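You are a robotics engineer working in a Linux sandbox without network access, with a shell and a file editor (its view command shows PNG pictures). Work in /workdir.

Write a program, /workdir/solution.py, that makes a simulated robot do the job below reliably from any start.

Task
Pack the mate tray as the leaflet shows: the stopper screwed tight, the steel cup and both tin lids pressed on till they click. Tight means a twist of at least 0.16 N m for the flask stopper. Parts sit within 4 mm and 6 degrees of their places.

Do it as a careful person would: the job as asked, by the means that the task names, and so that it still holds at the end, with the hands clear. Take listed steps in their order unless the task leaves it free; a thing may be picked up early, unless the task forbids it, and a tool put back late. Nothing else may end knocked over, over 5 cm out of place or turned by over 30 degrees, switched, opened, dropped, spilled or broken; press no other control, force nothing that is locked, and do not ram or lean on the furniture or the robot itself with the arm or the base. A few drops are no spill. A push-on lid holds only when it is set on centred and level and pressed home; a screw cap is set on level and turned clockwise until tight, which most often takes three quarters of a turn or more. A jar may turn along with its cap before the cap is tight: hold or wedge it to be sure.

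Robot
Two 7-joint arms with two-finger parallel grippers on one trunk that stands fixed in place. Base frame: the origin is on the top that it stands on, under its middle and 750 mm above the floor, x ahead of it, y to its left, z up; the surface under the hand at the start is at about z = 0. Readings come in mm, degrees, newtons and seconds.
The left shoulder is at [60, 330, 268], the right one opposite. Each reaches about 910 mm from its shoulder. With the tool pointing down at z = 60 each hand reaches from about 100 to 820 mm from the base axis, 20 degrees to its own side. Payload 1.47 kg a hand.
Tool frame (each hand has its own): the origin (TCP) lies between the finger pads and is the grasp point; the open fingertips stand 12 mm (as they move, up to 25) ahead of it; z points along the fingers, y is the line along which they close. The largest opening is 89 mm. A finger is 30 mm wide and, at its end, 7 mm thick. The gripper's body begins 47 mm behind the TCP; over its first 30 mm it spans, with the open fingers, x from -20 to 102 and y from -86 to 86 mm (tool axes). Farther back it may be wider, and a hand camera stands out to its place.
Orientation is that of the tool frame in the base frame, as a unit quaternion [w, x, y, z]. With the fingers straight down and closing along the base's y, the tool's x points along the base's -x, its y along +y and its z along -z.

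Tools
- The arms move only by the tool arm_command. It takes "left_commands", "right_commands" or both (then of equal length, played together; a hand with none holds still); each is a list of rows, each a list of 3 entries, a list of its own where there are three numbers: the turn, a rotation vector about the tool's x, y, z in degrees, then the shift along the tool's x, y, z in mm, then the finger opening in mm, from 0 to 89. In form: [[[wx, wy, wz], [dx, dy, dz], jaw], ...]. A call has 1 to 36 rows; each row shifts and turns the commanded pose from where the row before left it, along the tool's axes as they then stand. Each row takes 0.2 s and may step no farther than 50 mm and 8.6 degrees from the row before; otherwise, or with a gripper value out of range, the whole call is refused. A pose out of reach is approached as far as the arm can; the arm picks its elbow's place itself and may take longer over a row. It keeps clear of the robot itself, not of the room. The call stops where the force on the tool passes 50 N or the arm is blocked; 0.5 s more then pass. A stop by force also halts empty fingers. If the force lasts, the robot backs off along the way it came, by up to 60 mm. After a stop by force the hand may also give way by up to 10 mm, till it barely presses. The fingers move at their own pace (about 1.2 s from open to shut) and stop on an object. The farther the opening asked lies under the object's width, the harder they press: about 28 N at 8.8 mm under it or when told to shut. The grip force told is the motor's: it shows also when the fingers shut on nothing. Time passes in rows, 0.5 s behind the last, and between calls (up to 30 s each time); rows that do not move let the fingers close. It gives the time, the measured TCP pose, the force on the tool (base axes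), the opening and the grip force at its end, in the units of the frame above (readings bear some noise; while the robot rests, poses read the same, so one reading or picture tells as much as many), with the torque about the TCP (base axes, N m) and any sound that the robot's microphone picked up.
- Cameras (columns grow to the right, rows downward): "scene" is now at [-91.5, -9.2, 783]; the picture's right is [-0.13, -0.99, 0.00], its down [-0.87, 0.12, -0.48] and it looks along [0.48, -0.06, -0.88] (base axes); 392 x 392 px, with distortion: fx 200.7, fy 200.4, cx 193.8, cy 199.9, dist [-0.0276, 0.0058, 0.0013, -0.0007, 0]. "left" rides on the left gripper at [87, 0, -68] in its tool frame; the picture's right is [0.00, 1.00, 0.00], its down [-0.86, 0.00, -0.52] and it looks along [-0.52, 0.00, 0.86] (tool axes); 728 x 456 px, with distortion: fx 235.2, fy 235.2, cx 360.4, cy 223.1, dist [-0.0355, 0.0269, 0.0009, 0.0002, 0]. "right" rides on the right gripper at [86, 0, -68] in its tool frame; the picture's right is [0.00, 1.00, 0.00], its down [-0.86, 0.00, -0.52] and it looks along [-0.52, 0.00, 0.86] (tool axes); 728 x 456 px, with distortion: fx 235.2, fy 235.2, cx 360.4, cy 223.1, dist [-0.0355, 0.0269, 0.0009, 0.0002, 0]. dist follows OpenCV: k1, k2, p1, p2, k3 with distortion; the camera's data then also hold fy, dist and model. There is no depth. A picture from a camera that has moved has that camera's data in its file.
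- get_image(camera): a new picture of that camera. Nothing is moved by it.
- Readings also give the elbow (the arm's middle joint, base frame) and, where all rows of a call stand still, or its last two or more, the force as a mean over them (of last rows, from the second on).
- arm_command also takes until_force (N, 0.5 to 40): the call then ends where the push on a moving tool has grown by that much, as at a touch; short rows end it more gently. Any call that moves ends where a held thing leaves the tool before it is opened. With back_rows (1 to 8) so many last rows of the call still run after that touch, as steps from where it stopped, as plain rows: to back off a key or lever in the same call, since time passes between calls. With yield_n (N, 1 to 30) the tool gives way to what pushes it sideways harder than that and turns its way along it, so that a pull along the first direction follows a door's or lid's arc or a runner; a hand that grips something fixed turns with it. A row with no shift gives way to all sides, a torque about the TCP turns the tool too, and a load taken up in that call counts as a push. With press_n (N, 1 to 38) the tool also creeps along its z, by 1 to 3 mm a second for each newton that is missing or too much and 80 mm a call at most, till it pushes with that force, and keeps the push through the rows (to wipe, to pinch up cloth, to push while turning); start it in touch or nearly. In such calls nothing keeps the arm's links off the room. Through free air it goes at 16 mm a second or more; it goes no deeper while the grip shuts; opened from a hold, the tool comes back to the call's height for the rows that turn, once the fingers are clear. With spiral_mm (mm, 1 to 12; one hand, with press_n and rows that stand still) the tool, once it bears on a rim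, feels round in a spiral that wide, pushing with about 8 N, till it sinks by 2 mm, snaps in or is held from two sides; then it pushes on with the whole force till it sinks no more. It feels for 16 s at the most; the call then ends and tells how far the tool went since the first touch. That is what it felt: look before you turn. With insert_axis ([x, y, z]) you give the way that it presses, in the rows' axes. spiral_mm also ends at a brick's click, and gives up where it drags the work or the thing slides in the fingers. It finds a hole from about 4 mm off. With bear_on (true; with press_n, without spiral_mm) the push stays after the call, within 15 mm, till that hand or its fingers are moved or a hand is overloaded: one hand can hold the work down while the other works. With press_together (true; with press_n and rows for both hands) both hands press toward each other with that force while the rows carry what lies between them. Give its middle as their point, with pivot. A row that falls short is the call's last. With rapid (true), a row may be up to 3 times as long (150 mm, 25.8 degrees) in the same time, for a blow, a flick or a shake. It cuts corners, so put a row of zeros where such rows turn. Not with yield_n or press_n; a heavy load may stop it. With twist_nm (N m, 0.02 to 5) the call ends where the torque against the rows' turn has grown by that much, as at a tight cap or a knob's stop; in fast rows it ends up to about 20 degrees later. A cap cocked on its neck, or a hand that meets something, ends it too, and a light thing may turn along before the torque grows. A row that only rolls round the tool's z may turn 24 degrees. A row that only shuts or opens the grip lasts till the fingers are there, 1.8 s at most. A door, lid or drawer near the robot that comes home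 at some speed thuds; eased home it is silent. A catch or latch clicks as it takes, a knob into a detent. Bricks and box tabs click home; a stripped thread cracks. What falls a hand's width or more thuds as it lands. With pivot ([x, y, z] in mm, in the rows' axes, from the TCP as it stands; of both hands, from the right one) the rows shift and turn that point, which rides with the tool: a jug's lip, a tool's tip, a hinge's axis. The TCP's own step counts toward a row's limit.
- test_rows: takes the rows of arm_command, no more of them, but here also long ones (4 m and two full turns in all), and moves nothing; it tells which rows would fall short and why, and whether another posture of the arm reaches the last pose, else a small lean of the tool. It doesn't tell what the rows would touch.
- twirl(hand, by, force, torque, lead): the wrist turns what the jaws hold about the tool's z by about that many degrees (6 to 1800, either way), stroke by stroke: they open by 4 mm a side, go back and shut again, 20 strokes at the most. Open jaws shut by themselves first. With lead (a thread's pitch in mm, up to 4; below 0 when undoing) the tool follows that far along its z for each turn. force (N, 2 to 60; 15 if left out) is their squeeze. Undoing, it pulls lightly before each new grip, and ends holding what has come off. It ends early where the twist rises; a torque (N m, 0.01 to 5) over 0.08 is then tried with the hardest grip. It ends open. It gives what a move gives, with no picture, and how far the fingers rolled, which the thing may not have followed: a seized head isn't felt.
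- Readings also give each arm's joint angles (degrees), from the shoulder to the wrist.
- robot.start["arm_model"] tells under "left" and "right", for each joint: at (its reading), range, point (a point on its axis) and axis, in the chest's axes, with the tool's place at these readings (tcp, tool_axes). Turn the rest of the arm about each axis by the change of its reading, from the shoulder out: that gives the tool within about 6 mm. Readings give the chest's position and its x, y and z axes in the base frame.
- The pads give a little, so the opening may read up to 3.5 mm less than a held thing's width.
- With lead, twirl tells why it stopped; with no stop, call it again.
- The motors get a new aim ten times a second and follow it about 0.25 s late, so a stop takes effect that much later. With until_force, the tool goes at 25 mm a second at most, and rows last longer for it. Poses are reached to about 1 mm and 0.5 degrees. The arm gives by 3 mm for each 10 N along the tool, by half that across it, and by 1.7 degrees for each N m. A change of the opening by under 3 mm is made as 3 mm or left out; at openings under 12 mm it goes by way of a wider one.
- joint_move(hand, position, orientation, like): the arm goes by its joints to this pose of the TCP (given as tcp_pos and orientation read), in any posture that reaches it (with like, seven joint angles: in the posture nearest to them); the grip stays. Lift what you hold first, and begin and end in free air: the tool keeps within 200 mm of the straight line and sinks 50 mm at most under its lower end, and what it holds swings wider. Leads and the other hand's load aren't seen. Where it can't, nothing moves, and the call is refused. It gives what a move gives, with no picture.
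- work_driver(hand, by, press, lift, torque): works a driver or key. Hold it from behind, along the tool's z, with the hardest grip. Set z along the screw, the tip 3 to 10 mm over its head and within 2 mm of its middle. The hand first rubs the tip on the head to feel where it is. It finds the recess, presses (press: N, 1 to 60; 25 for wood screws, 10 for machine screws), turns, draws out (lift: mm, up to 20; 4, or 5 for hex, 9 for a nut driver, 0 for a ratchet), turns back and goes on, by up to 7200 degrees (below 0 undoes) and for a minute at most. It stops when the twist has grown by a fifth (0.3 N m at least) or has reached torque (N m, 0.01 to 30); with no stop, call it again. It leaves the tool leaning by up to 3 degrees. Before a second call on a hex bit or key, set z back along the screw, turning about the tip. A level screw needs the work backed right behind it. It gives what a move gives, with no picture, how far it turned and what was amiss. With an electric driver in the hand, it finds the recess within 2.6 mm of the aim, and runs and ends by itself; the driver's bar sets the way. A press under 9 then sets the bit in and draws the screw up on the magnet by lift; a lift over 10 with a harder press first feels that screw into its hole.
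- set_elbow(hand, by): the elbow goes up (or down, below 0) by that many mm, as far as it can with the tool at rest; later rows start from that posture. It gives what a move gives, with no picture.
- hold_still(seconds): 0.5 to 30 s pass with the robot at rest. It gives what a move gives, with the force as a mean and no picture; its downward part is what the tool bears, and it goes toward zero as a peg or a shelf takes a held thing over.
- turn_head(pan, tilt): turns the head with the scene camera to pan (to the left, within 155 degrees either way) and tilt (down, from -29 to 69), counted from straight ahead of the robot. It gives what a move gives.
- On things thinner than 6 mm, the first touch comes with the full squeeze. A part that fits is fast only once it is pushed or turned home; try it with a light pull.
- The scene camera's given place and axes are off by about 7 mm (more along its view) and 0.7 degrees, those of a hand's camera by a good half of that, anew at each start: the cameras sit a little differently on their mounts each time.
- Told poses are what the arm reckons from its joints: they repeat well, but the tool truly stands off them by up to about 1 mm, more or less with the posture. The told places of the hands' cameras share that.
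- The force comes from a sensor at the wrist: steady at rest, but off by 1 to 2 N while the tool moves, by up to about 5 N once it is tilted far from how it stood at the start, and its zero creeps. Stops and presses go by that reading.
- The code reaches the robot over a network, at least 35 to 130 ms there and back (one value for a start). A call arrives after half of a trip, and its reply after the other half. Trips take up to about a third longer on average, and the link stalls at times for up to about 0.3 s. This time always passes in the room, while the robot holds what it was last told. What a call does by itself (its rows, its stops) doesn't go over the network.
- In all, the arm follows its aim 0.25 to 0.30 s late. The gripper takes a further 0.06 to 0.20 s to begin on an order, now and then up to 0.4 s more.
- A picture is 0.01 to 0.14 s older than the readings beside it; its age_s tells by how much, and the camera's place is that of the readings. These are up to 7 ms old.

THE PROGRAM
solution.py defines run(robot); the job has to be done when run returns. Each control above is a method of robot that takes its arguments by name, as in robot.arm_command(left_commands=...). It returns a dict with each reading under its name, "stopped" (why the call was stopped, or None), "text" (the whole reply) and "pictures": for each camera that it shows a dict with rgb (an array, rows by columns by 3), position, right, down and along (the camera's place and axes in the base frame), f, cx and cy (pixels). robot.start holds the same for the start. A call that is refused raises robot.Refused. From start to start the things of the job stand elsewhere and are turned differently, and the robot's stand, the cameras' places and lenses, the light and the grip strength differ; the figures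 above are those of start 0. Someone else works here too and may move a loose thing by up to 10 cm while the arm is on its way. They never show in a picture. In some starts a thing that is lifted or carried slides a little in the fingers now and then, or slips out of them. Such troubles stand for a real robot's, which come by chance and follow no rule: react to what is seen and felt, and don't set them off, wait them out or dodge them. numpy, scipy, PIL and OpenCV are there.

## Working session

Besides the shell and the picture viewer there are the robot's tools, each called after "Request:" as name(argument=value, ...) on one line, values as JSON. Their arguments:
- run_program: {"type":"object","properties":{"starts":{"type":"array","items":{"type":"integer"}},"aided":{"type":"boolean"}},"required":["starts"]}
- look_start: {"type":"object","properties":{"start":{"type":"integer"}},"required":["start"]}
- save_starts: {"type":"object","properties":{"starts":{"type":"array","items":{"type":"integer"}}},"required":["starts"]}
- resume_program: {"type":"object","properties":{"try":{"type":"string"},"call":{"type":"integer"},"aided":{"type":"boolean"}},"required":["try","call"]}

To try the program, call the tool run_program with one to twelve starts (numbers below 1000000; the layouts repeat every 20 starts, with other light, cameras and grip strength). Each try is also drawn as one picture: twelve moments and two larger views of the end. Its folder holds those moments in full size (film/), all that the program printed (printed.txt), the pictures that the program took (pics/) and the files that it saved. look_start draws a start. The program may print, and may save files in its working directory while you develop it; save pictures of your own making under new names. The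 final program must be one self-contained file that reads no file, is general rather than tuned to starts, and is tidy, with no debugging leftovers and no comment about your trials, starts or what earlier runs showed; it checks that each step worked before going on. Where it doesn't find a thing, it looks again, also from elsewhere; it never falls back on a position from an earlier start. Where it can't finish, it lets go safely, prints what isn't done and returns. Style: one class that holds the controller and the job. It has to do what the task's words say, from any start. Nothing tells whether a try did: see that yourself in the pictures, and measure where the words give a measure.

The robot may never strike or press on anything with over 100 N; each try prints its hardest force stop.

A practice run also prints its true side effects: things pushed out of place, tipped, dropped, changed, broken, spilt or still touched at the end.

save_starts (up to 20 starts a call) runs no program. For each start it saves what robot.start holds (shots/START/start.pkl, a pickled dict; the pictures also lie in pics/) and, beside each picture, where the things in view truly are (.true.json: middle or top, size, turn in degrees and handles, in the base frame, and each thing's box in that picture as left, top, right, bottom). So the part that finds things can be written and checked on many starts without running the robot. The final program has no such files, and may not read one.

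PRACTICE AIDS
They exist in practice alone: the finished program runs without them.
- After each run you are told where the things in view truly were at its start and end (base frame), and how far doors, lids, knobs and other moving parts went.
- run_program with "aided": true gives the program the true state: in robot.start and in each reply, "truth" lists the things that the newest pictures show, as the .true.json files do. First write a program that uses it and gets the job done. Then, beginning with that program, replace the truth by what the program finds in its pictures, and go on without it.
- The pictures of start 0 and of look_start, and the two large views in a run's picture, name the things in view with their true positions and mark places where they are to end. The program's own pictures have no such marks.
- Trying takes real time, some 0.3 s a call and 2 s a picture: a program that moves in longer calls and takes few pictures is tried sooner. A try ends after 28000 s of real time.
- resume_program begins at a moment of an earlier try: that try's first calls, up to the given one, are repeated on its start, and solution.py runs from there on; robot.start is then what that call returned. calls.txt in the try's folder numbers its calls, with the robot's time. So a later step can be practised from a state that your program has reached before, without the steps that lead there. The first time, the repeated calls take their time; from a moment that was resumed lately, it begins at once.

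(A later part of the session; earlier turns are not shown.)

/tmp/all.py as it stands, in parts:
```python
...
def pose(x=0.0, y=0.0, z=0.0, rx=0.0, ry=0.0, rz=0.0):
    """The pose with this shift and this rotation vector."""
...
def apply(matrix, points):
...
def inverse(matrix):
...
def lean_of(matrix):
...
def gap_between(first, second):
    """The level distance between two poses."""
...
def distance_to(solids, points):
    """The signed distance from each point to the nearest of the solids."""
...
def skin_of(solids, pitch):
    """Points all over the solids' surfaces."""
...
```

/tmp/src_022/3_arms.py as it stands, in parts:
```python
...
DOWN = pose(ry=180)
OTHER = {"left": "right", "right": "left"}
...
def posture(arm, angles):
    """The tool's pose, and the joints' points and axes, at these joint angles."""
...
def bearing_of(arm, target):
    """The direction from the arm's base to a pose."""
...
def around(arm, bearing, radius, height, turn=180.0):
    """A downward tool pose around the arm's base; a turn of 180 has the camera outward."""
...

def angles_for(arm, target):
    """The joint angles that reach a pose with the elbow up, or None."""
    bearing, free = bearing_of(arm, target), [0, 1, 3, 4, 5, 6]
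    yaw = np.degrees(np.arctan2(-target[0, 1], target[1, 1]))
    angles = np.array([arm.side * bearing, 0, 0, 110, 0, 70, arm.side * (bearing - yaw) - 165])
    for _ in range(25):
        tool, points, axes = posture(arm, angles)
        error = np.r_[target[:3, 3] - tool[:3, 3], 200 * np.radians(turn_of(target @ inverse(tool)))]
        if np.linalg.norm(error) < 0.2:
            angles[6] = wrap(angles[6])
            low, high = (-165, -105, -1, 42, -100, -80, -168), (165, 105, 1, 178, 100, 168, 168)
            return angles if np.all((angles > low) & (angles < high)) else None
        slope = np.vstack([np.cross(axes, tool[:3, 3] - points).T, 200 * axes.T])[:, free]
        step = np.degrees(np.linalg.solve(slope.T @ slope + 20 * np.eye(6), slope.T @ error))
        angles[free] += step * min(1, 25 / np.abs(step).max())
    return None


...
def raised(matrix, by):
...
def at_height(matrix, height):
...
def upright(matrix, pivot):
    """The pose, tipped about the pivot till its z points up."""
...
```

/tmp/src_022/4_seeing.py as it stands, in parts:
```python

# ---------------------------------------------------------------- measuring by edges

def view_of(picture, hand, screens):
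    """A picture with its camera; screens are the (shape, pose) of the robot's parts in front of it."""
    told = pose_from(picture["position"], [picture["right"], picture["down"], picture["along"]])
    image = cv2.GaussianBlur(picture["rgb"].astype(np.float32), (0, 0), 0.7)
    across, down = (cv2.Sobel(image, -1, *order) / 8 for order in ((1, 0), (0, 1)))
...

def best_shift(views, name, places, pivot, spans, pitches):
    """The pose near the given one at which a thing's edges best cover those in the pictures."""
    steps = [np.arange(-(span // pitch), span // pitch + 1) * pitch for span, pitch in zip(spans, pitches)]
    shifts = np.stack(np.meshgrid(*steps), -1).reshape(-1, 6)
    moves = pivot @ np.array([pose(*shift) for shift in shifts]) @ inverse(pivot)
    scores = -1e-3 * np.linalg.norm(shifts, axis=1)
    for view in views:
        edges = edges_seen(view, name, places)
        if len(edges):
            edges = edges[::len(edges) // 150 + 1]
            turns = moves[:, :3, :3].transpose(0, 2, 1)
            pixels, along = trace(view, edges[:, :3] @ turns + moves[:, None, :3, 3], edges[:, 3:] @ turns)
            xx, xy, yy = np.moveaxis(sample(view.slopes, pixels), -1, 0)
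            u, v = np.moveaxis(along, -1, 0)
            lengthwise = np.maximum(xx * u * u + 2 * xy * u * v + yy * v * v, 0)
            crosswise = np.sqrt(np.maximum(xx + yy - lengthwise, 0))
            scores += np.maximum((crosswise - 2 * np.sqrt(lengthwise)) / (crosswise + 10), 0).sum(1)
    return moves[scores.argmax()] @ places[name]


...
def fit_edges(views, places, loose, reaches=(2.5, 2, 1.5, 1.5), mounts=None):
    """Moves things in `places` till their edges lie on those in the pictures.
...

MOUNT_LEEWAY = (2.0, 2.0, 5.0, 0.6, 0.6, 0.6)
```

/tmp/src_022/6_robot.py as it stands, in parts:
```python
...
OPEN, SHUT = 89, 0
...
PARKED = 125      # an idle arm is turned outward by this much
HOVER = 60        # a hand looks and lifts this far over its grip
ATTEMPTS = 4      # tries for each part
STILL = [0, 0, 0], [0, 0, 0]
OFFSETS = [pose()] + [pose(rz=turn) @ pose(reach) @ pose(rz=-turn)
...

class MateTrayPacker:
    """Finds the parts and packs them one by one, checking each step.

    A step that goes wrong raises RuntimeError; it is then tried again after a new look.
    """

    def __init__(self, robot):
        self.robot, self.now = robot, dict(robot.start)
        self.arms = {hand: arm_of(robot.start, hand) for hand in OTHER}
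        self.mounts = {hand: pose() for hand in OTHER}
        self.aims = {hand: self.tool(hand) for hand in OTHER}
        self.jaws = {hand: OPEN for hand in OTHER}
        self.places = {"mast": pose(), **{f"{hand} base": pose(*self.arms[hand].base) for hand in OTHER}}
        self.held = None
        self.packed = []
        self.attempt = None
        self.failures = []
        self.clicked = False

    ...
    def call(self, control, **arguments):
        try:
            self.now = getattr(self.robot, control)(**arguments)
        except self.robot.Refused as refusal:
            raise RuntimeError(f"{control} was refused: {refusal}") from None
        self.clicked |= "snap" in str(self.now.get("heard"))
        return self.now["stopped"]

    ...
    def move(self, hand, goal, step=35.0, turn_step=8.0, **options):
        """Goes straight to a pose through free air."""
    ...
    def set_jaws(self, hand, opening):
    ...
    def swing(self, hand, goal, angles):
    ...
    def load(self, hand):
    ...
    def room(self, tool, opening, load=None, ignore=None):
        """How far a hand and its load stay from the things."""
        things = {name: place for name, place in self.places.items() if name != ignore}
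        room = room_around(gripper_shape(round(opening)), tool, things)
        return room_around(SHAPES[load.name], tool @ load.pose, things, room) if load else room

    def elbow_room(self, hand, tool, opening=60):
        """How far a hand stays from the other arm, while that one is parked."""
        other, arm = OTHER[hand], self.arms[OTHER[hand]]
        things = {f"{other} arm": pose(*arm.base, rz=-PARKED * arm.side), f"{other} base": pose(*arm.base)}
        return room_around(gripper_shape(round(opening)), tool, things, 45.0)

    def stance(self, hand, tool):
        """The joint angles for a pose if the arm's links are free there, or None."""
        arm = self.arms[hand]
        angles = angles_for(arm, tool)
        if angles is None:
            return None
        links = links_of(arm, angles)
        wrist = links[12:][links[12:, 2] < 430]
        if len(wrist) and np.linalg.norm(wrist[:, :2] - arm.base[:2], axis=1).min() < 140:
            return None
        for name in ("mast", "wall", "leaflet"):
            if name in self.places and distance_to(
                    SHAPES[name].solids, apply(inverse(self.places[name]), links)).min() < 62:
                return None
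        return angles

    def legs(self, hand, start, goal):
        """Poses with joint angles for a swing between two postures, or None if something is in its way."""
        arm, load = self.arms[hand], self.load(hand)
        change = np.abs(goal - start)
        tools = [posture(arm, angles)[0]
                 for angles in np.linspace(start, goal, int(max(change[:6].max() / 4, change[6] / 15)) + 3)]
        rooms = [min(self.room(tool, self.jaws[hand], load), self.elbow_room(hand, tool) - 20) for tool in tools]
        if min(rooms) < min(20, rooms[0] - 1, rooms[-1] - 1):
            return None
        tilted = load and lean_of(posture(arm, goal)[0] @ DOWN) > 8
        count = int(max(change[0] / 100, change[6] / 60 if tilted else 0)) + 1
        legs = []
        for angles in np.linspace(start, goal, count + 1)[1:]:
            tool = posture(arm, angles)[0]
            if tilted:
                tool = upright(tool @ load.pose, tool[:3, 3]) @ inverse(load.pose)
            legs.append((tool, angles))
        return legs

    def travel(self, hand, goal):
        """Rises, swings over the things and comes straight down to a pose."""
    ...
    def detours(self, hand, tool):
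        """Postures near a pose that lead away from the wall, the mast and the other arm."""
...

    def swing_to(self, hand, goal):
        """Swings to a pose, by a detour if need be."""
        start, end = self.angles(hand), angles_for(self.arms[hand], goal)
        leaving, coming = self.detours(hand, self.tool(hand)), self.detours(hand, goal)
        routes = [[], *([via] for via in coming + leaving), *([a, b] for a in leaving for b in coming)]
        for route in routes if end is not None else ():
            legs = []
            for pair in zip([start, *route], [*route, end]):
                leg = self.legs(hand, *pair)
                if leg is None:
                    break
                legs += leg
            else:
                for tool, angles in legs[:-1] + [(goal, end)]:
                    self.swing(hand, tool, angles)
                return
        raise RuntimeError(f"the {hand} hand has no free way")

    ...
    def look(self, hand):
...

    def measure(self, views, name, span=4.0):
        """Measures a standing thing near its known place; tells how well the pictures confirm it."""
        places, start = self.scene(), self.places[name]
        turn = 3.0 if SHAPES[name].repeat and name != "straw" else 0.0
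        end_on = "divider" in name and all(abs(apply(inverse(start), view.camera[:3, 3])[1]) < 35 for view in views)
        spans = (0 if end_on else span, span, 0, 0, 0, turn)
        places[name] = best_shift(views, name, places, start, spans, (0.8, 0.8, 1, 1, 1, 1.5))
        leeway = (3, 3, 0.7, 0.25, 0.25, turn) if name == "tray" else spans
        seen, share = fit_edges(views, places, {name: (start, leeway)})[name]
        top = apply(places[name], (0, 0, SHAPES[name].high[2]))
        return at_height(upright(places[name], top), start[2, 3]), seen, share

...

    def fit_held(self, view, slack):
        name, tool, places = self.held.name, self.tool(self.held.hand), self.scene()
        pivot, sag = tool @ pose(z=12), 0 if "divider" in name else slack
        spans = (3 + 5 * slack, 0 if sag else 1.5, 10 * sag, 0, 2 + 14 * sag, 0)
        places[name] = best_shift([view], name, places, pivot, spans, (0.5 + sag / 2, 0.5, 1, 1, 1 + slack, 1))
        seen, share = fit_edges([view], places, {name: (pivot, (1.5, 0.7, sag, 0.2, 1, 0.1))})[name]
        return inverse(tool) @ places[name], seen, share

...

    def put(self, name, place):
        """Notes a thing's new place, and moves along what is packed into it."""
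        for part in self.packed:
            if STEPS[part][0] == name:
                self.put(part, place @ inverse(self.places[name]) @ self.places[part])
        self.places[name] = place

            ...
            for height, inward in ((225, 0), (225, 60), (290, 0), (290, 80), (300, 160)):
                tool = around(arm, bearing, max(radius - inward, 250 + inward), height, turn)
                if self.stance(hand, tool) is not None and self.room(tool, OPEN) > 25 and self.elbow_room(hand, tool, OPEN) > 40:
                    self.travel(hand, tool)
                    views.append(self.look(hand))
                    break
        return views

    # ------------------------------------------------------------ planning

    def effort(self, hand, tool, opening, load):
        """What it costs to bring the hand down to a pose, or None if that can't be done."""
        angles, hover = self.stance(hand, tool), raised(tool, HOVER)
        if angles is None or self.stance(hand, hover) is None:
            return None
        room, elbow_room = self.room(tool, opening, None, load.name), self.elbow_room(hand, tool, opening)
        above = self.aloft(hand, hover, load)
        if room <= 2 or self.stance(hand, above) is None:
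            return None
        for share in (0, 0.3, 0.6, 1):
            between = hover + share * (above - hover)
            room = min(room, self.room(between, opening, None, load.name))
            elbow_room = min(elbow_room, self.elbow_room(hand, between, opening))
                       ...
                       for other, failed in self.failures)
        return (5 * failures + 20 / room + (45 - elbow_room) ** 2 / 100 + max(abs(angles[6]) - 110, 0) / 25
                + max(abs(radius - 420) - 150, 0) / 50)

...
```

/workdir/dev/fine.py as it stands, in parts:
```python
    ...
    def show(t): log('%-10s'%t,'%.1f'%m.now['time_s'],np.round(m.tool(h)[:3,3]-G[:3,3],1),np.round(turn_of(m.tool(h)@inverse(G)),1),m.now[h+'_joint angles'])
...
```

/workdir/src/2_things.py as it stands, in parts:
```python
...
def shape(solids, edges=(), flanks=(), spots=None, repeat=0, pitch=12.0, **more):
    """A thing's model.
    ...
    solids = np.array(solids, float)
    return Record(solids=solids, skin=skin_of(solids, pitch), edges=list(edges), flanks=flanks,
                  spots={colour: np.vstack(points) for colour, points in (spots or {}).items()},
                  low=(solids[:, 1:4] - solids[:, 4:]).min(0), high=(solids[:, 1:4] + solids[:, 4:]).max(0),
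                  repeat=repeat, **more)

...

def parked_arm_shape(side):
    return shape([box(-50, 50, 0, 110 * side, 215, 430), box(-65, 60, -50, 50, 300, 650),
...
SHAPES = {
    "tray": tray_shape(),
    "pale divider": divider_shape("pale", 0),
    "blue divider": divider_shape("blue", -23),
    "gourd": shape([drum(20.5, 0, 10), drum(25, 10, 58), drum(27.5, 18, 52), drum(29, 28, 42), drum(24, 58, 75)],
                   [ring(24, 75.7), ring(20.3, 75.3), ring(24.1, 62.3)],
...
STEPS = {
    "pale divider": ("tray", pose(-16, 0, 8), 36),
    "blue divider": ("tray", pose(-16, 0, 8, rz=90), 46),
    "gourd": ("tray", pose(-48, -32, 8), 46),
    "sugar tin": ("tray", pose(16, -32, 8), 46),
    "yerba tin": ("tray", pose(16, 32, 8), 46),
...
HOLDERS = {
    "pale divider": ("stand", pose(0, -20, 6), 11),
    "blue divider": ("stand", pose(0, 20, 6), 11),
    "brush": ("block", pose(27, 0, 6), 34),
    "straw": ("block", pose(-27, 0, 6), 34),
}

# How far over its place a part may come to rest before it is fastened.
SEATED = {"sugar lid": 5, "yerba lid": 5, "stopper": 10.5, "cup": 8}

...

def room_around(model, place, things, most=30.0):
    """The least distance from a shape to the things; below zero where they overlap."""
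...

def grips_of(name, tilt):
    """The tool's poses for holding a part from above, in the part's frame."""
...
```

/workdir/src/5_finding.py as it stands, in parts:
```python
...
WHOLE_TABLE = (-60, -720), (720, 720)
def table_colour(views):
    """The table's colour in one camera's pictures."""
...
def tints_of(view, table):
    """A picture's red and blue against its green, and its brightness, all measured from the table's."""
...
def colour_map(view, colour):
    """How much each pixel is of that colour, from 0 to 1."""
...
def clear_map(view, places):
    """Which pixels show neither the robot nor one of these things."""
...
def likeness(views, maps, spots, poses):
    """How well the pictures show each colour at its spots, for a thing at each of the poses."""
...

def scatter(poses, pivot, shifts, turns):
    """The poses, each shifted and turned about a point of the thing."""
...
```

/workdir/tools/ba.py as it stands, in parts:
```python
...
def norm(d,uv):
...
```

```bash
cd /workdir; python - <<'E'
p='src/4_seeing.py'; s=open(p).read()
a=s.index('def best_shift'); b=s.index('    scores = -1e-3')
s=s[:a]+'''def lattice(spans, pitches):
    """All shifts and turns within the spans, at these pitches."""
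    steps = [np.arange(-(span // pitch), span // pitch + 1) * pitch for span, pitch in zip(spans, pitches)]
    return np.stack(np.meshgrid(*steps), -1).reshape(-1, 6)


def best_shift(views, name, places, pivot, shifts):
    """A thing's pose after that one of the shifts with which its edges best cover those in the pictures."""
    moves = pivot @ np.array([pose(*shift) for shift in shifts]) @ inverse(pivot)
'''+s[b:]
s=s.replace('''

MOUNT_LEEWAY = (2.0, 2.0, 5.0, 0.6, 0.6, 0.6)
''','')
s=s.replace('''by edges

def view_of''','''by edges

MOUNT_LEEWAY = (2.0, 2.0, 5.0, 0.6, 0.6, 0.6)


def view_of''')
open(p,'w').write(s)

p='src/5_finding.py'; s=open(p).read()
a=s.index('def scatter')
s=s[:a]+'''def freedom_of(name, fallen):
    """How far a thing may be shifted and turned for each mm that its outline moves."""
    model = SHAPES[name]
    if fallen:
        return np.r_[1, 1, 1, np.full(3, 60 / np.linalg.norm(model.high - model.middle))]
    return np.r_[1, 1, 0, 0, 0, 60 / np.linalg.norm(model.high[:2]) if model.repeat else 0]


def scatter(poses, pivot, shifts):
    """The poses, each shifted and turned about a point of the thing."""
    moved = poses.copy()
    moved[:, :3, :3] = Rotation.from_rotvec(shifts[:, 3:], degrees=True).as_matrix() @ poses[:, :3, :3]
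    moved[:, :3, 3] += shifts[:, :3] + (poses - moved)[:, :3, :3] @ pivot
    return moved


def guesses(name, area, fallen, random, count=30000):
    """Poses all over the area: standing on the table, or lying anyhow on or over it."""
    poses = np.tile(np.eye(4), (count, 1, 1))
    poses[:, :2, 3] = random.uniform(*area, (count, 2))
    if fallen:
        poses[:, :3, :3] = Rotation.from_quat(random.normal(size=(count, 4))).as_matrix()
        poses[:, 2, 3] = 160 * random.random(count) ** 6 - (poses[:, 2, :3] @ SHAPES[name].skin.T).min(1)
    elif SHAPES[name].repeat:
        poses[:, :3, :3] = Rotation.from_rotvec(np.outer(random.uniform(-np.pi, np.pi, count), (0, 0, 1))).as_matrix()
    return poses


def distinct(name, poses, scores, count):
    """The best of the poses that are clearly different from each other."""
    model = SHAPES[name]
    probes = np.array([(0, 0, 0), (0, 0, model.high[2]), (model.high[0] if model.repeat else 0, 0, 0)])
    points = probes @ poses[:, :3, :3].transpose(0, 2, 1) + poses[:, None, :3, 3]
    if model.repeat == 180:
        points[:, 2] = np.abs(points[:, 2] - points[:, 0])
    left, chosen = np.argsort(-scores), []
    while len(left) and len(chosen) < count:
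        chosen.append(left[0])
        left = left[np.abs(points[left] - points[left[0]]).max((1, 2)) > 20]
    return poses[chosen], scores[chosen]


def search(views, name, spots, area, known, fallen):
    """The poses in the area at which the pictures best show a thing's colours, with their scores."""
    random, maps = np.random.default_rng(len(views)), {colour: [] for colour in spots}
    for view in views:
        clear = clear_map(view, known)
        for colour in spots:
            maps[colour].append(np.dstack([colour_map(view, colour) * clear, clear]))
    poses = guesses(name, area, fallen, random)
    poses, scores = distinct(name, poses, likeness(views, maps, spots, poses), 100)
    for spread, count in ((12, 50), (9, 25), (6, 12), (4, 8), (3, 6), (2, 4), (1, 4)):
        shifts = random.normal(0, spread, (len(poses), 3000 // max(len(poses), 20), 6)) * freedom_of(name, fallen)
        shifts[:, 0] = 0
        poses = scatter(poses.repeat(shifts.shape[1], 0), SHAPES[name].middle, shifts.reshape(-1, 6))
        poses, scores = distinct(name, poses, likeness(views, maps, spots, poses), count)
    return poses, scores


def refine(views, name, places, fallen):
    """Moves a thing that was found by its colours onto its edges; tells what share of them is confirmed."""
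    random, freedom = np.random.default_rng(0), freedom_of(name, fallen)
    for spread in (4, 3, 2, 1.5, 1):
        pivot = pose(*apply(places[name], SHAPES[name].middle))
        places[name] = best_shift(views, name, places, pivot,
                                  np.vstack([np.zeros(6), random.normal(0, spread, (300, 6))]) * freedom)
    seen, share = fit_edges(views, places, {name: (pivot, 2 * freedom)})[name]
    return share * min(seen / 60, 1)
'''
open(p,'w').write(s)

p='src/2_things.py'; s=open(p).read()
s=s.replace('''    return Record(solids=solids, skin=skin_of(solids, pitch), edges=list(edges), flanks=flanks,
                  spots={colour: np.vstack(points) for colour, points in (spots or {}).items()},
                  low=(solids[:, 1:4] - solids[:, 4:]).min(0), high=(solids[:, 1:4] + solids[:, 4:]).max(0),
                  repeat=repeat, **more)''','''    low, high = (solids[:, 1:4] - solids[:, 4:]).min(0), (solids[:, 1:4] + solids[:, 4:]).max(0)
    return Record(solids=solids, skin=skin_of(solids, pitch), low=low, high=high, middle=(low + high) / 2,
                  edges=list(edges), flanks=flanks, repeat=repeat,
                  spots={colour: np.vstack(points) for colour, points in (spots or {}).items()}, **more)''')
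a=s.index('def room_around'); b=s.index('def grips_of')
s=s[:a]+'''def room_around(model, place, others, most=30.0):
    """The least distance from a shape to the other (shape, pose) pairs; below zero where they overlap."""
    skin = apply(place, model.skin)
    for other, where in others:
        local = apply(inverse(where), skin)
        if np.maximum(local.min(0) - other.high, other.low - local.max(0)).max() < most:
            most = min(most, distance_to(other.solids, local).min(),
                       distance_to(model.solids, apply(inverse(place) @ where, other.skin)).min())
    return most


'''+s[b:]
s=s.replace('''# How far over its place a part may come to rest before it is fastened.
SEATED''','''# What is to be found on the table; large things come first, so that they aren't taken for small ones.
LOOSE = ("leaflet", "tray", "carton", "flask", "sugar tin", "yerba tin", "gourd", "block", "stand",
         "sugar lid", "yerba lid", "stopper", "cup")

# How far over its place a part may come to rest before it is fastened.
SEATED''')
open(p,'w').write(s)
E
python - <<'E'
p='/workdir/src/6_robot.py'; s=open(p).read()
s=s.replace('''ATTEMPTS = 4      # tries for each part
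''','''ATTEMPTS = 6      # tries for each part
SPARE = 6         # what a plan leaves over at the arm's limits
OUTLOOKS = (420, 180), (360, 110), (360, -110)    # distance and turn of the hands for pictures of the whole table
''')
s=s.replace('''        self.held = None
        self.packed = []
''','''        self.seats = {name: (host, seat) for name, (host, seat, _) in HOLDERS.items()}
        self.tables = {}
        self.held = None
        self.packed = []
''')
s=s.replace('''        things = {name: place for name, place in self.places.items() if name != ignore}
''','''        things = [(SHAPES[name], place) for name, place in self.places.items() if name != ignore]
''')
s=s.replace('''        things = {f"{other} arm": pose(*arm.base, rz=-PARKED * arm.side), f"{other} base": pose(*arm.base)}
''','''        things = [(SHAPES[f"{other} {part}"], pose(*arm.base, rz=turn))
                  for part, turn in (("arm", -PARKED * arm.side), ("base", 0))]
''')
s=s.replace('''    def stance(self, hand, tool):
        """The joint angles for a pose if the arm's links are free there, or None."""
        arm = self.arms[hand]
        angles = angles_for(arm, tool)
''','''    def stance(self, hand, tool, spare=0):
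        """The joint angles for a pose if the arm's links are free there, or None."""
        arm = self.arms[hand]
        angles = angles_for(arm, tool, spare / 2)
''')
s=s.replace('.min() < 140:','.min() < 137 + spare:').replace('links)).min() < 62:','links)).min() < 58 + spare:')
s=s.replace('''        tilted = load and lean_of(posture(arm, goal)[0] @ DOWN) > 8
''','''        tilted = load and lean_of(tools[-1] @ DOWN) > 8 > max(lean_of(tools[end] @ load.pose) for end in (0, -1))
''')
a=s.index('    def swing_to'); b=s.index('    def park')
s=s[:a]+'''    def routes(self, hand, goal):
        """The free ways to a pose, the straight one first; each is a list of poses with joint angles."""
        start, end = self.angles(hand), angles_for(self.arms[hand], goal)
        leaving, coming = self.detours(hand, self.tool(hand)), self.detours(hand, goal)
        routes = [[], *([via] for via in coming + leaving), *([a, b] for a in leaving for b in coming)]
        for route in routes if end is not None else ():
            legs = [self.legs(hand, *pair) for pair in zip([start, *route], [*route, end])]
            if None not in legs:
                yield sum(legs, [])[:-1] + [(goal, end)]

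    def swing_to(self, hand, goal):
        """Swings to a pose, by a detour if need be."""
        for route in self.routes(hand, goal):
            try:
                for tool, angles in route:
                    self.swing(hand, tool, angles)
                return
            except Refusal:
                continue
        raise RuntimeError(f"the {hand} hand has no free way")

'''+s[b:]
s=s.replace('''            raise RuntimeError(f"{control} was refused: {refusal}") from None''','''            raise Refusal(f"{control} was refused: {refusal}") from None''')
s=s.replace('''

class MateTrayPacker:''','''

class Refusal(RuntimeError):
    """The robot didn't accept a call."""


class MateTrayPacker:''')

a=s.index('    def measure(self'); b=s.index('    def fit_held')
s=s[:a]+'''    def with_contents(self, name, place):
        """The places of a thing and of all that sits in it."""
        places = {name: place}
        for part, (host, seat) in self.seats.items():
            if host == name:
                places.update(self.with_contents(part, place @ seat))
        return places

    def put(self, name, place):
        self.places.update(self.with_contents(name, place))
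        if name == "leaflet":
            self.places["wall"] = pose(place[0, 3] + 97, rz=-90)

    def measure(self, views, name, span=4.0):
        """Measures a thing near its known place; tells how much of it is in sight, and what share is confirmed."""
        places, start = self.scene(), self.places[name]
        standing = lean_of(start) < 1
        pivot = start if standing else pose(*apply(start, SHAPES[name].middle))
        turn = 0.0 if standing and (name == "straw" or not SHAPES[name].repeat) else 3.0
        end_on = standing and "divider" in name and all(
            abs(apply(inverse(start), view.camera[:3, 3])[1]) < 35 for view in views)
        spans = (0 if end_on else span, span, 0, 0, 0, turn)
        places[name] = best_shift(views, name, places, pivot, lattice(spans, (0.8, 0.8, 1, 1, 1, 1.5)))
        seen, share = fit_edges(views, places, {name: (pivot, (3, 3, 0.7, 0.25, 0.25, turn) if name == "tray" else spans)})[name]
        if name == "tray":
            places[name] = at_height(upright(places[name], apply(places[name], (0, 0, SHAPES[name].high[2]))), 0)
        return places[name], seen, share

    def confirm(self, views, name, span=4.0):
        place, _, share = self.measure(views, name, span)
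        if share < 0.35:
            raise RuntimeError(f"the {name} isn't where it was expected")
        self.put(name, place)

'''+s[b:]
s=s.replace('''best_shift([view], name, places, pivot, spans, (0.5 + sag / 2, 0.5, 1, 1, 1 + slack, 1))''','''best_shift([view], name, places, pivot, lattice(spans, (0.5 + sag / 2, 0.5, 1, 1, 1 + slack, 1)))''')
a=s.index('    def put(self, name, place):\n        """Notes'); b=s.index('    # ------------------------------------------------------------ planning')
s=s[:a]+'''    # ------------------------------------------------------------ finding

    def views_of(self, hand, place):
        """Close pictures of a place from three sides."""
        arm, views = self.arms[hand], []
        bearing, radius = bearing_of(arm, place), gap_between(pose(*arm.base), place)
        for turn in (180, 60, -60):
            for height, inward in ((225, 0), (225, 60), (290, 0), (290, 80), (300, 160)):
                tool = around(arm, bearing, max(radius - inward, 250 + inward), height, turn)
                if (self.stance(hand, tool, SPARE) is not None and self.room(tool, OPEN, self.load(hand)) > 25
                        and self.elbow_room(hand, tool, OPEN) > 40):
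                    self.travel(hand, tool)
                    views.append(self.look(hand))
                    break
        return views

    def overview(self, radius, turn):
        """Pictures of the whole table."""
        views = []
        for hand, arm in self.arms.items():
            self.set_jaws(hand, OPEN)
            for bearing in (-55, -15, 25, 60):
                self.travel(hand, around(arm, bearing * arm.side, radius, 335, turn))
                views.append(self.look(hand))
            self.tables.setdefault(hand, table_colour(views[-4:]))
        return views

    def spots_of(self, name, fallen):
        """The coloured spots of a thing and of what stands out of it."""
        spots = {colour: points for colour, points in SHAPES[name].spots.items() if colour != "table" or not fallen}
        for part, place in list(self.with_contents(name, pose()).items())[1:]:
            colour, points = next(iter(SHAPES[part].spots.items()))
            points = np.c_[apply(place, points[:, :3]), points[:, 3:] @ place[:3, :3].T]
            points = points[points[:, 2] > SHAPES[name].high[2] + 2]
            if len(points):
                spots.setdefault(colour, points)
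        return spots

    def sightings(self, views, name, area, fallen):
        """The places where the pictures may show a thing, each with its scores for colours and edges."""
        spots, scene = self.spots_of(name, fallen), self.scene()
        own = self.with_contents(name, pose())
        known = {other: place for other, place in scene.items() if other not in own and (
            other == "leaflet" or not SHAPES[other].spots or next(iter(spots)) in SHAPES[other].spots)}
        for found, colours in zip(*search(views, name, spots, area, known, fallen)):
            for turn in (0, 180) if name == "tray" else (0,) if colours > 0.3 else ():
                places = {**scene, **self.with_contents(name, found @ pose(rz=turn))}
                edges = refine(views, name, places, fallen) if SHAPES[name].edges else colours
                yield Record(place=places[name], colours=colours, edges=edges)

    def find(self, views, name, area=WHOLE_TABLE, least=0.35, fallen=False):
        """Searches the pictures for a thing; tells whether they show it."""
        for view in views:
            view.tints = tints_of(view, self.tables[view.hand])
        found = list(self.sightings(views, name, area, False)) if name not in HOLDERS else []
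        if fallen and not any(each.edges > 0.6 and each.colours > 0.5 for each in found):
            found += self.sightings(views, name, area, True)
        best = max(found, key=lambda each: each.colours * each.edges, default=None)
        if best is None or best.edges < least or best.colours < 0.45:
            return False
        self.put(name, best.place)
        return True

    def seek(self, views, names, **options):
        """Finds the things, looking from elsewhere for those that the pictures don't show."""
        for outlook in (None, *OUTLOOKS[::-1]):
            if outlook:
                views += self.overview(*outlook)
            names = [name for name in names if not self.find(views, name, **options) and name != "carton"]
            if not names:
                return
        raise RuntimeError(f"the {names[0]} is nowhere to be seen")

    def calibrate(self, views):
        """Fits the cameras' seats on the hands and the things' places to each other."""
        loose = {name: (place, (3, 3, 0, 0, 0, 2 if SHAPES[name].repeat and name != "straw" else 0))
                 for name, place in self.places.items() if SHAPES[name].edges}
        return fit_edges(views, self.places, loose, (6, 4, 3, 2, 1.5, 1.5), self.mounts)

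    def survey(self):
        """Finds all things on the table."""
        for hand in OTHER:
            self.move(hand, at_height(self.tool(hand), 335))
        views = self.overview(*OUTLOOKS[0])
        self.seek(views, LOOSE[:2], least=0)
        for hand in reversed(self.arms):
            views += self.views_of(hand, self.places["tray"])
        self.calibrate(views)
        self.seek(views, LOOSE)
        return self.calibrate(views)

    def look_again(self, hand, name, spot):
        """Looks around the spot of a mishap, and searches for all that isn't where it was; tells what is missing."""
        views, missing = self.views_of(hand, spot), []
        area = np.add(spot[:2, 3], [[-230], [230]])
        for thing in dict.fromkeys([*LOOSE[1:], name]):
            if thing in self.packed or self.held and thing == name:
                continue
            if thing in self.places:
                place, seen, share = self.measure(views, thing)
                if share > 0.4 and seen > 30:
                    self.put(thing, place)
                if share > 0.4 or gap_between(self.places[thing], spot) > 200 or seen < 60 and thing != name:
                    continue
            elif thing == "carton":
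                continue
            self.seats.pop(thing, None)
            if not self.find(views, thing, area, fallen=thing in STEPS):
                missing.append(thing)
        return views, missing

'''+s[b:]
s=s.replace('''        angles, hover = self.stance(hand, tool), raised(tool, HOVER)
        if angles is None or self.stance(hand, hover) is None:''','''        angles, hover = self.stance(hand, tool, SPARE), raised(tool, HOVER)
        if angles is None or self.stance(hand, hover, SPARE) is None:''')
s=s.replace("+ (45 - elbow_room) ** 2 / 100 + max(abs","+ (45 - elbow_room) ** 2 / 50 + max(abs")
open(p,'w').write(s)

p='/workdir/src/3_arms.py'; s=open(p).read()
s=s.replace('def angles_for(arm, target):','def angles_for(arm, target, spare=0.0):')
s=s.replace('''            low, high = (-165, -105, -1, 42, -100, -80, -168), (165, 105, 1, 178, 100, 168, 168)
            return angles if np.all((angles > low) & (angles < high)) else None''','''            low, high = (-165, -105, -90, 40, -100, -80, -170), (165, 105, 90, 179, 100, 168, 170)
            return angles if np.all((angles - spare > low) & (angles + spare < high)) else None''')
open(p,'w').write(s)
E
python - <<'E'
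import pickle
st=pickle.load(open('/workdir/shots/0/start.pkl','rb')); print(st['arm_model']['left']['range'],st['arm_model']['right']['range'])
E
```

```text
[[-175.0, 175.0], [-116.0, 118.0], [-175.0, 175.0], [-3.0, 181.0], [-175.0, 175.0], [-95.0, 178.0], [-175.0, 175.0]] [[-175.0, 175.0], [-116.0, 118.0], [-175.0, 175.0], [-3.0, 181.0], [-175.0, 175.0], [-95.0, 178.0], [-175.0, 175.0]]
```

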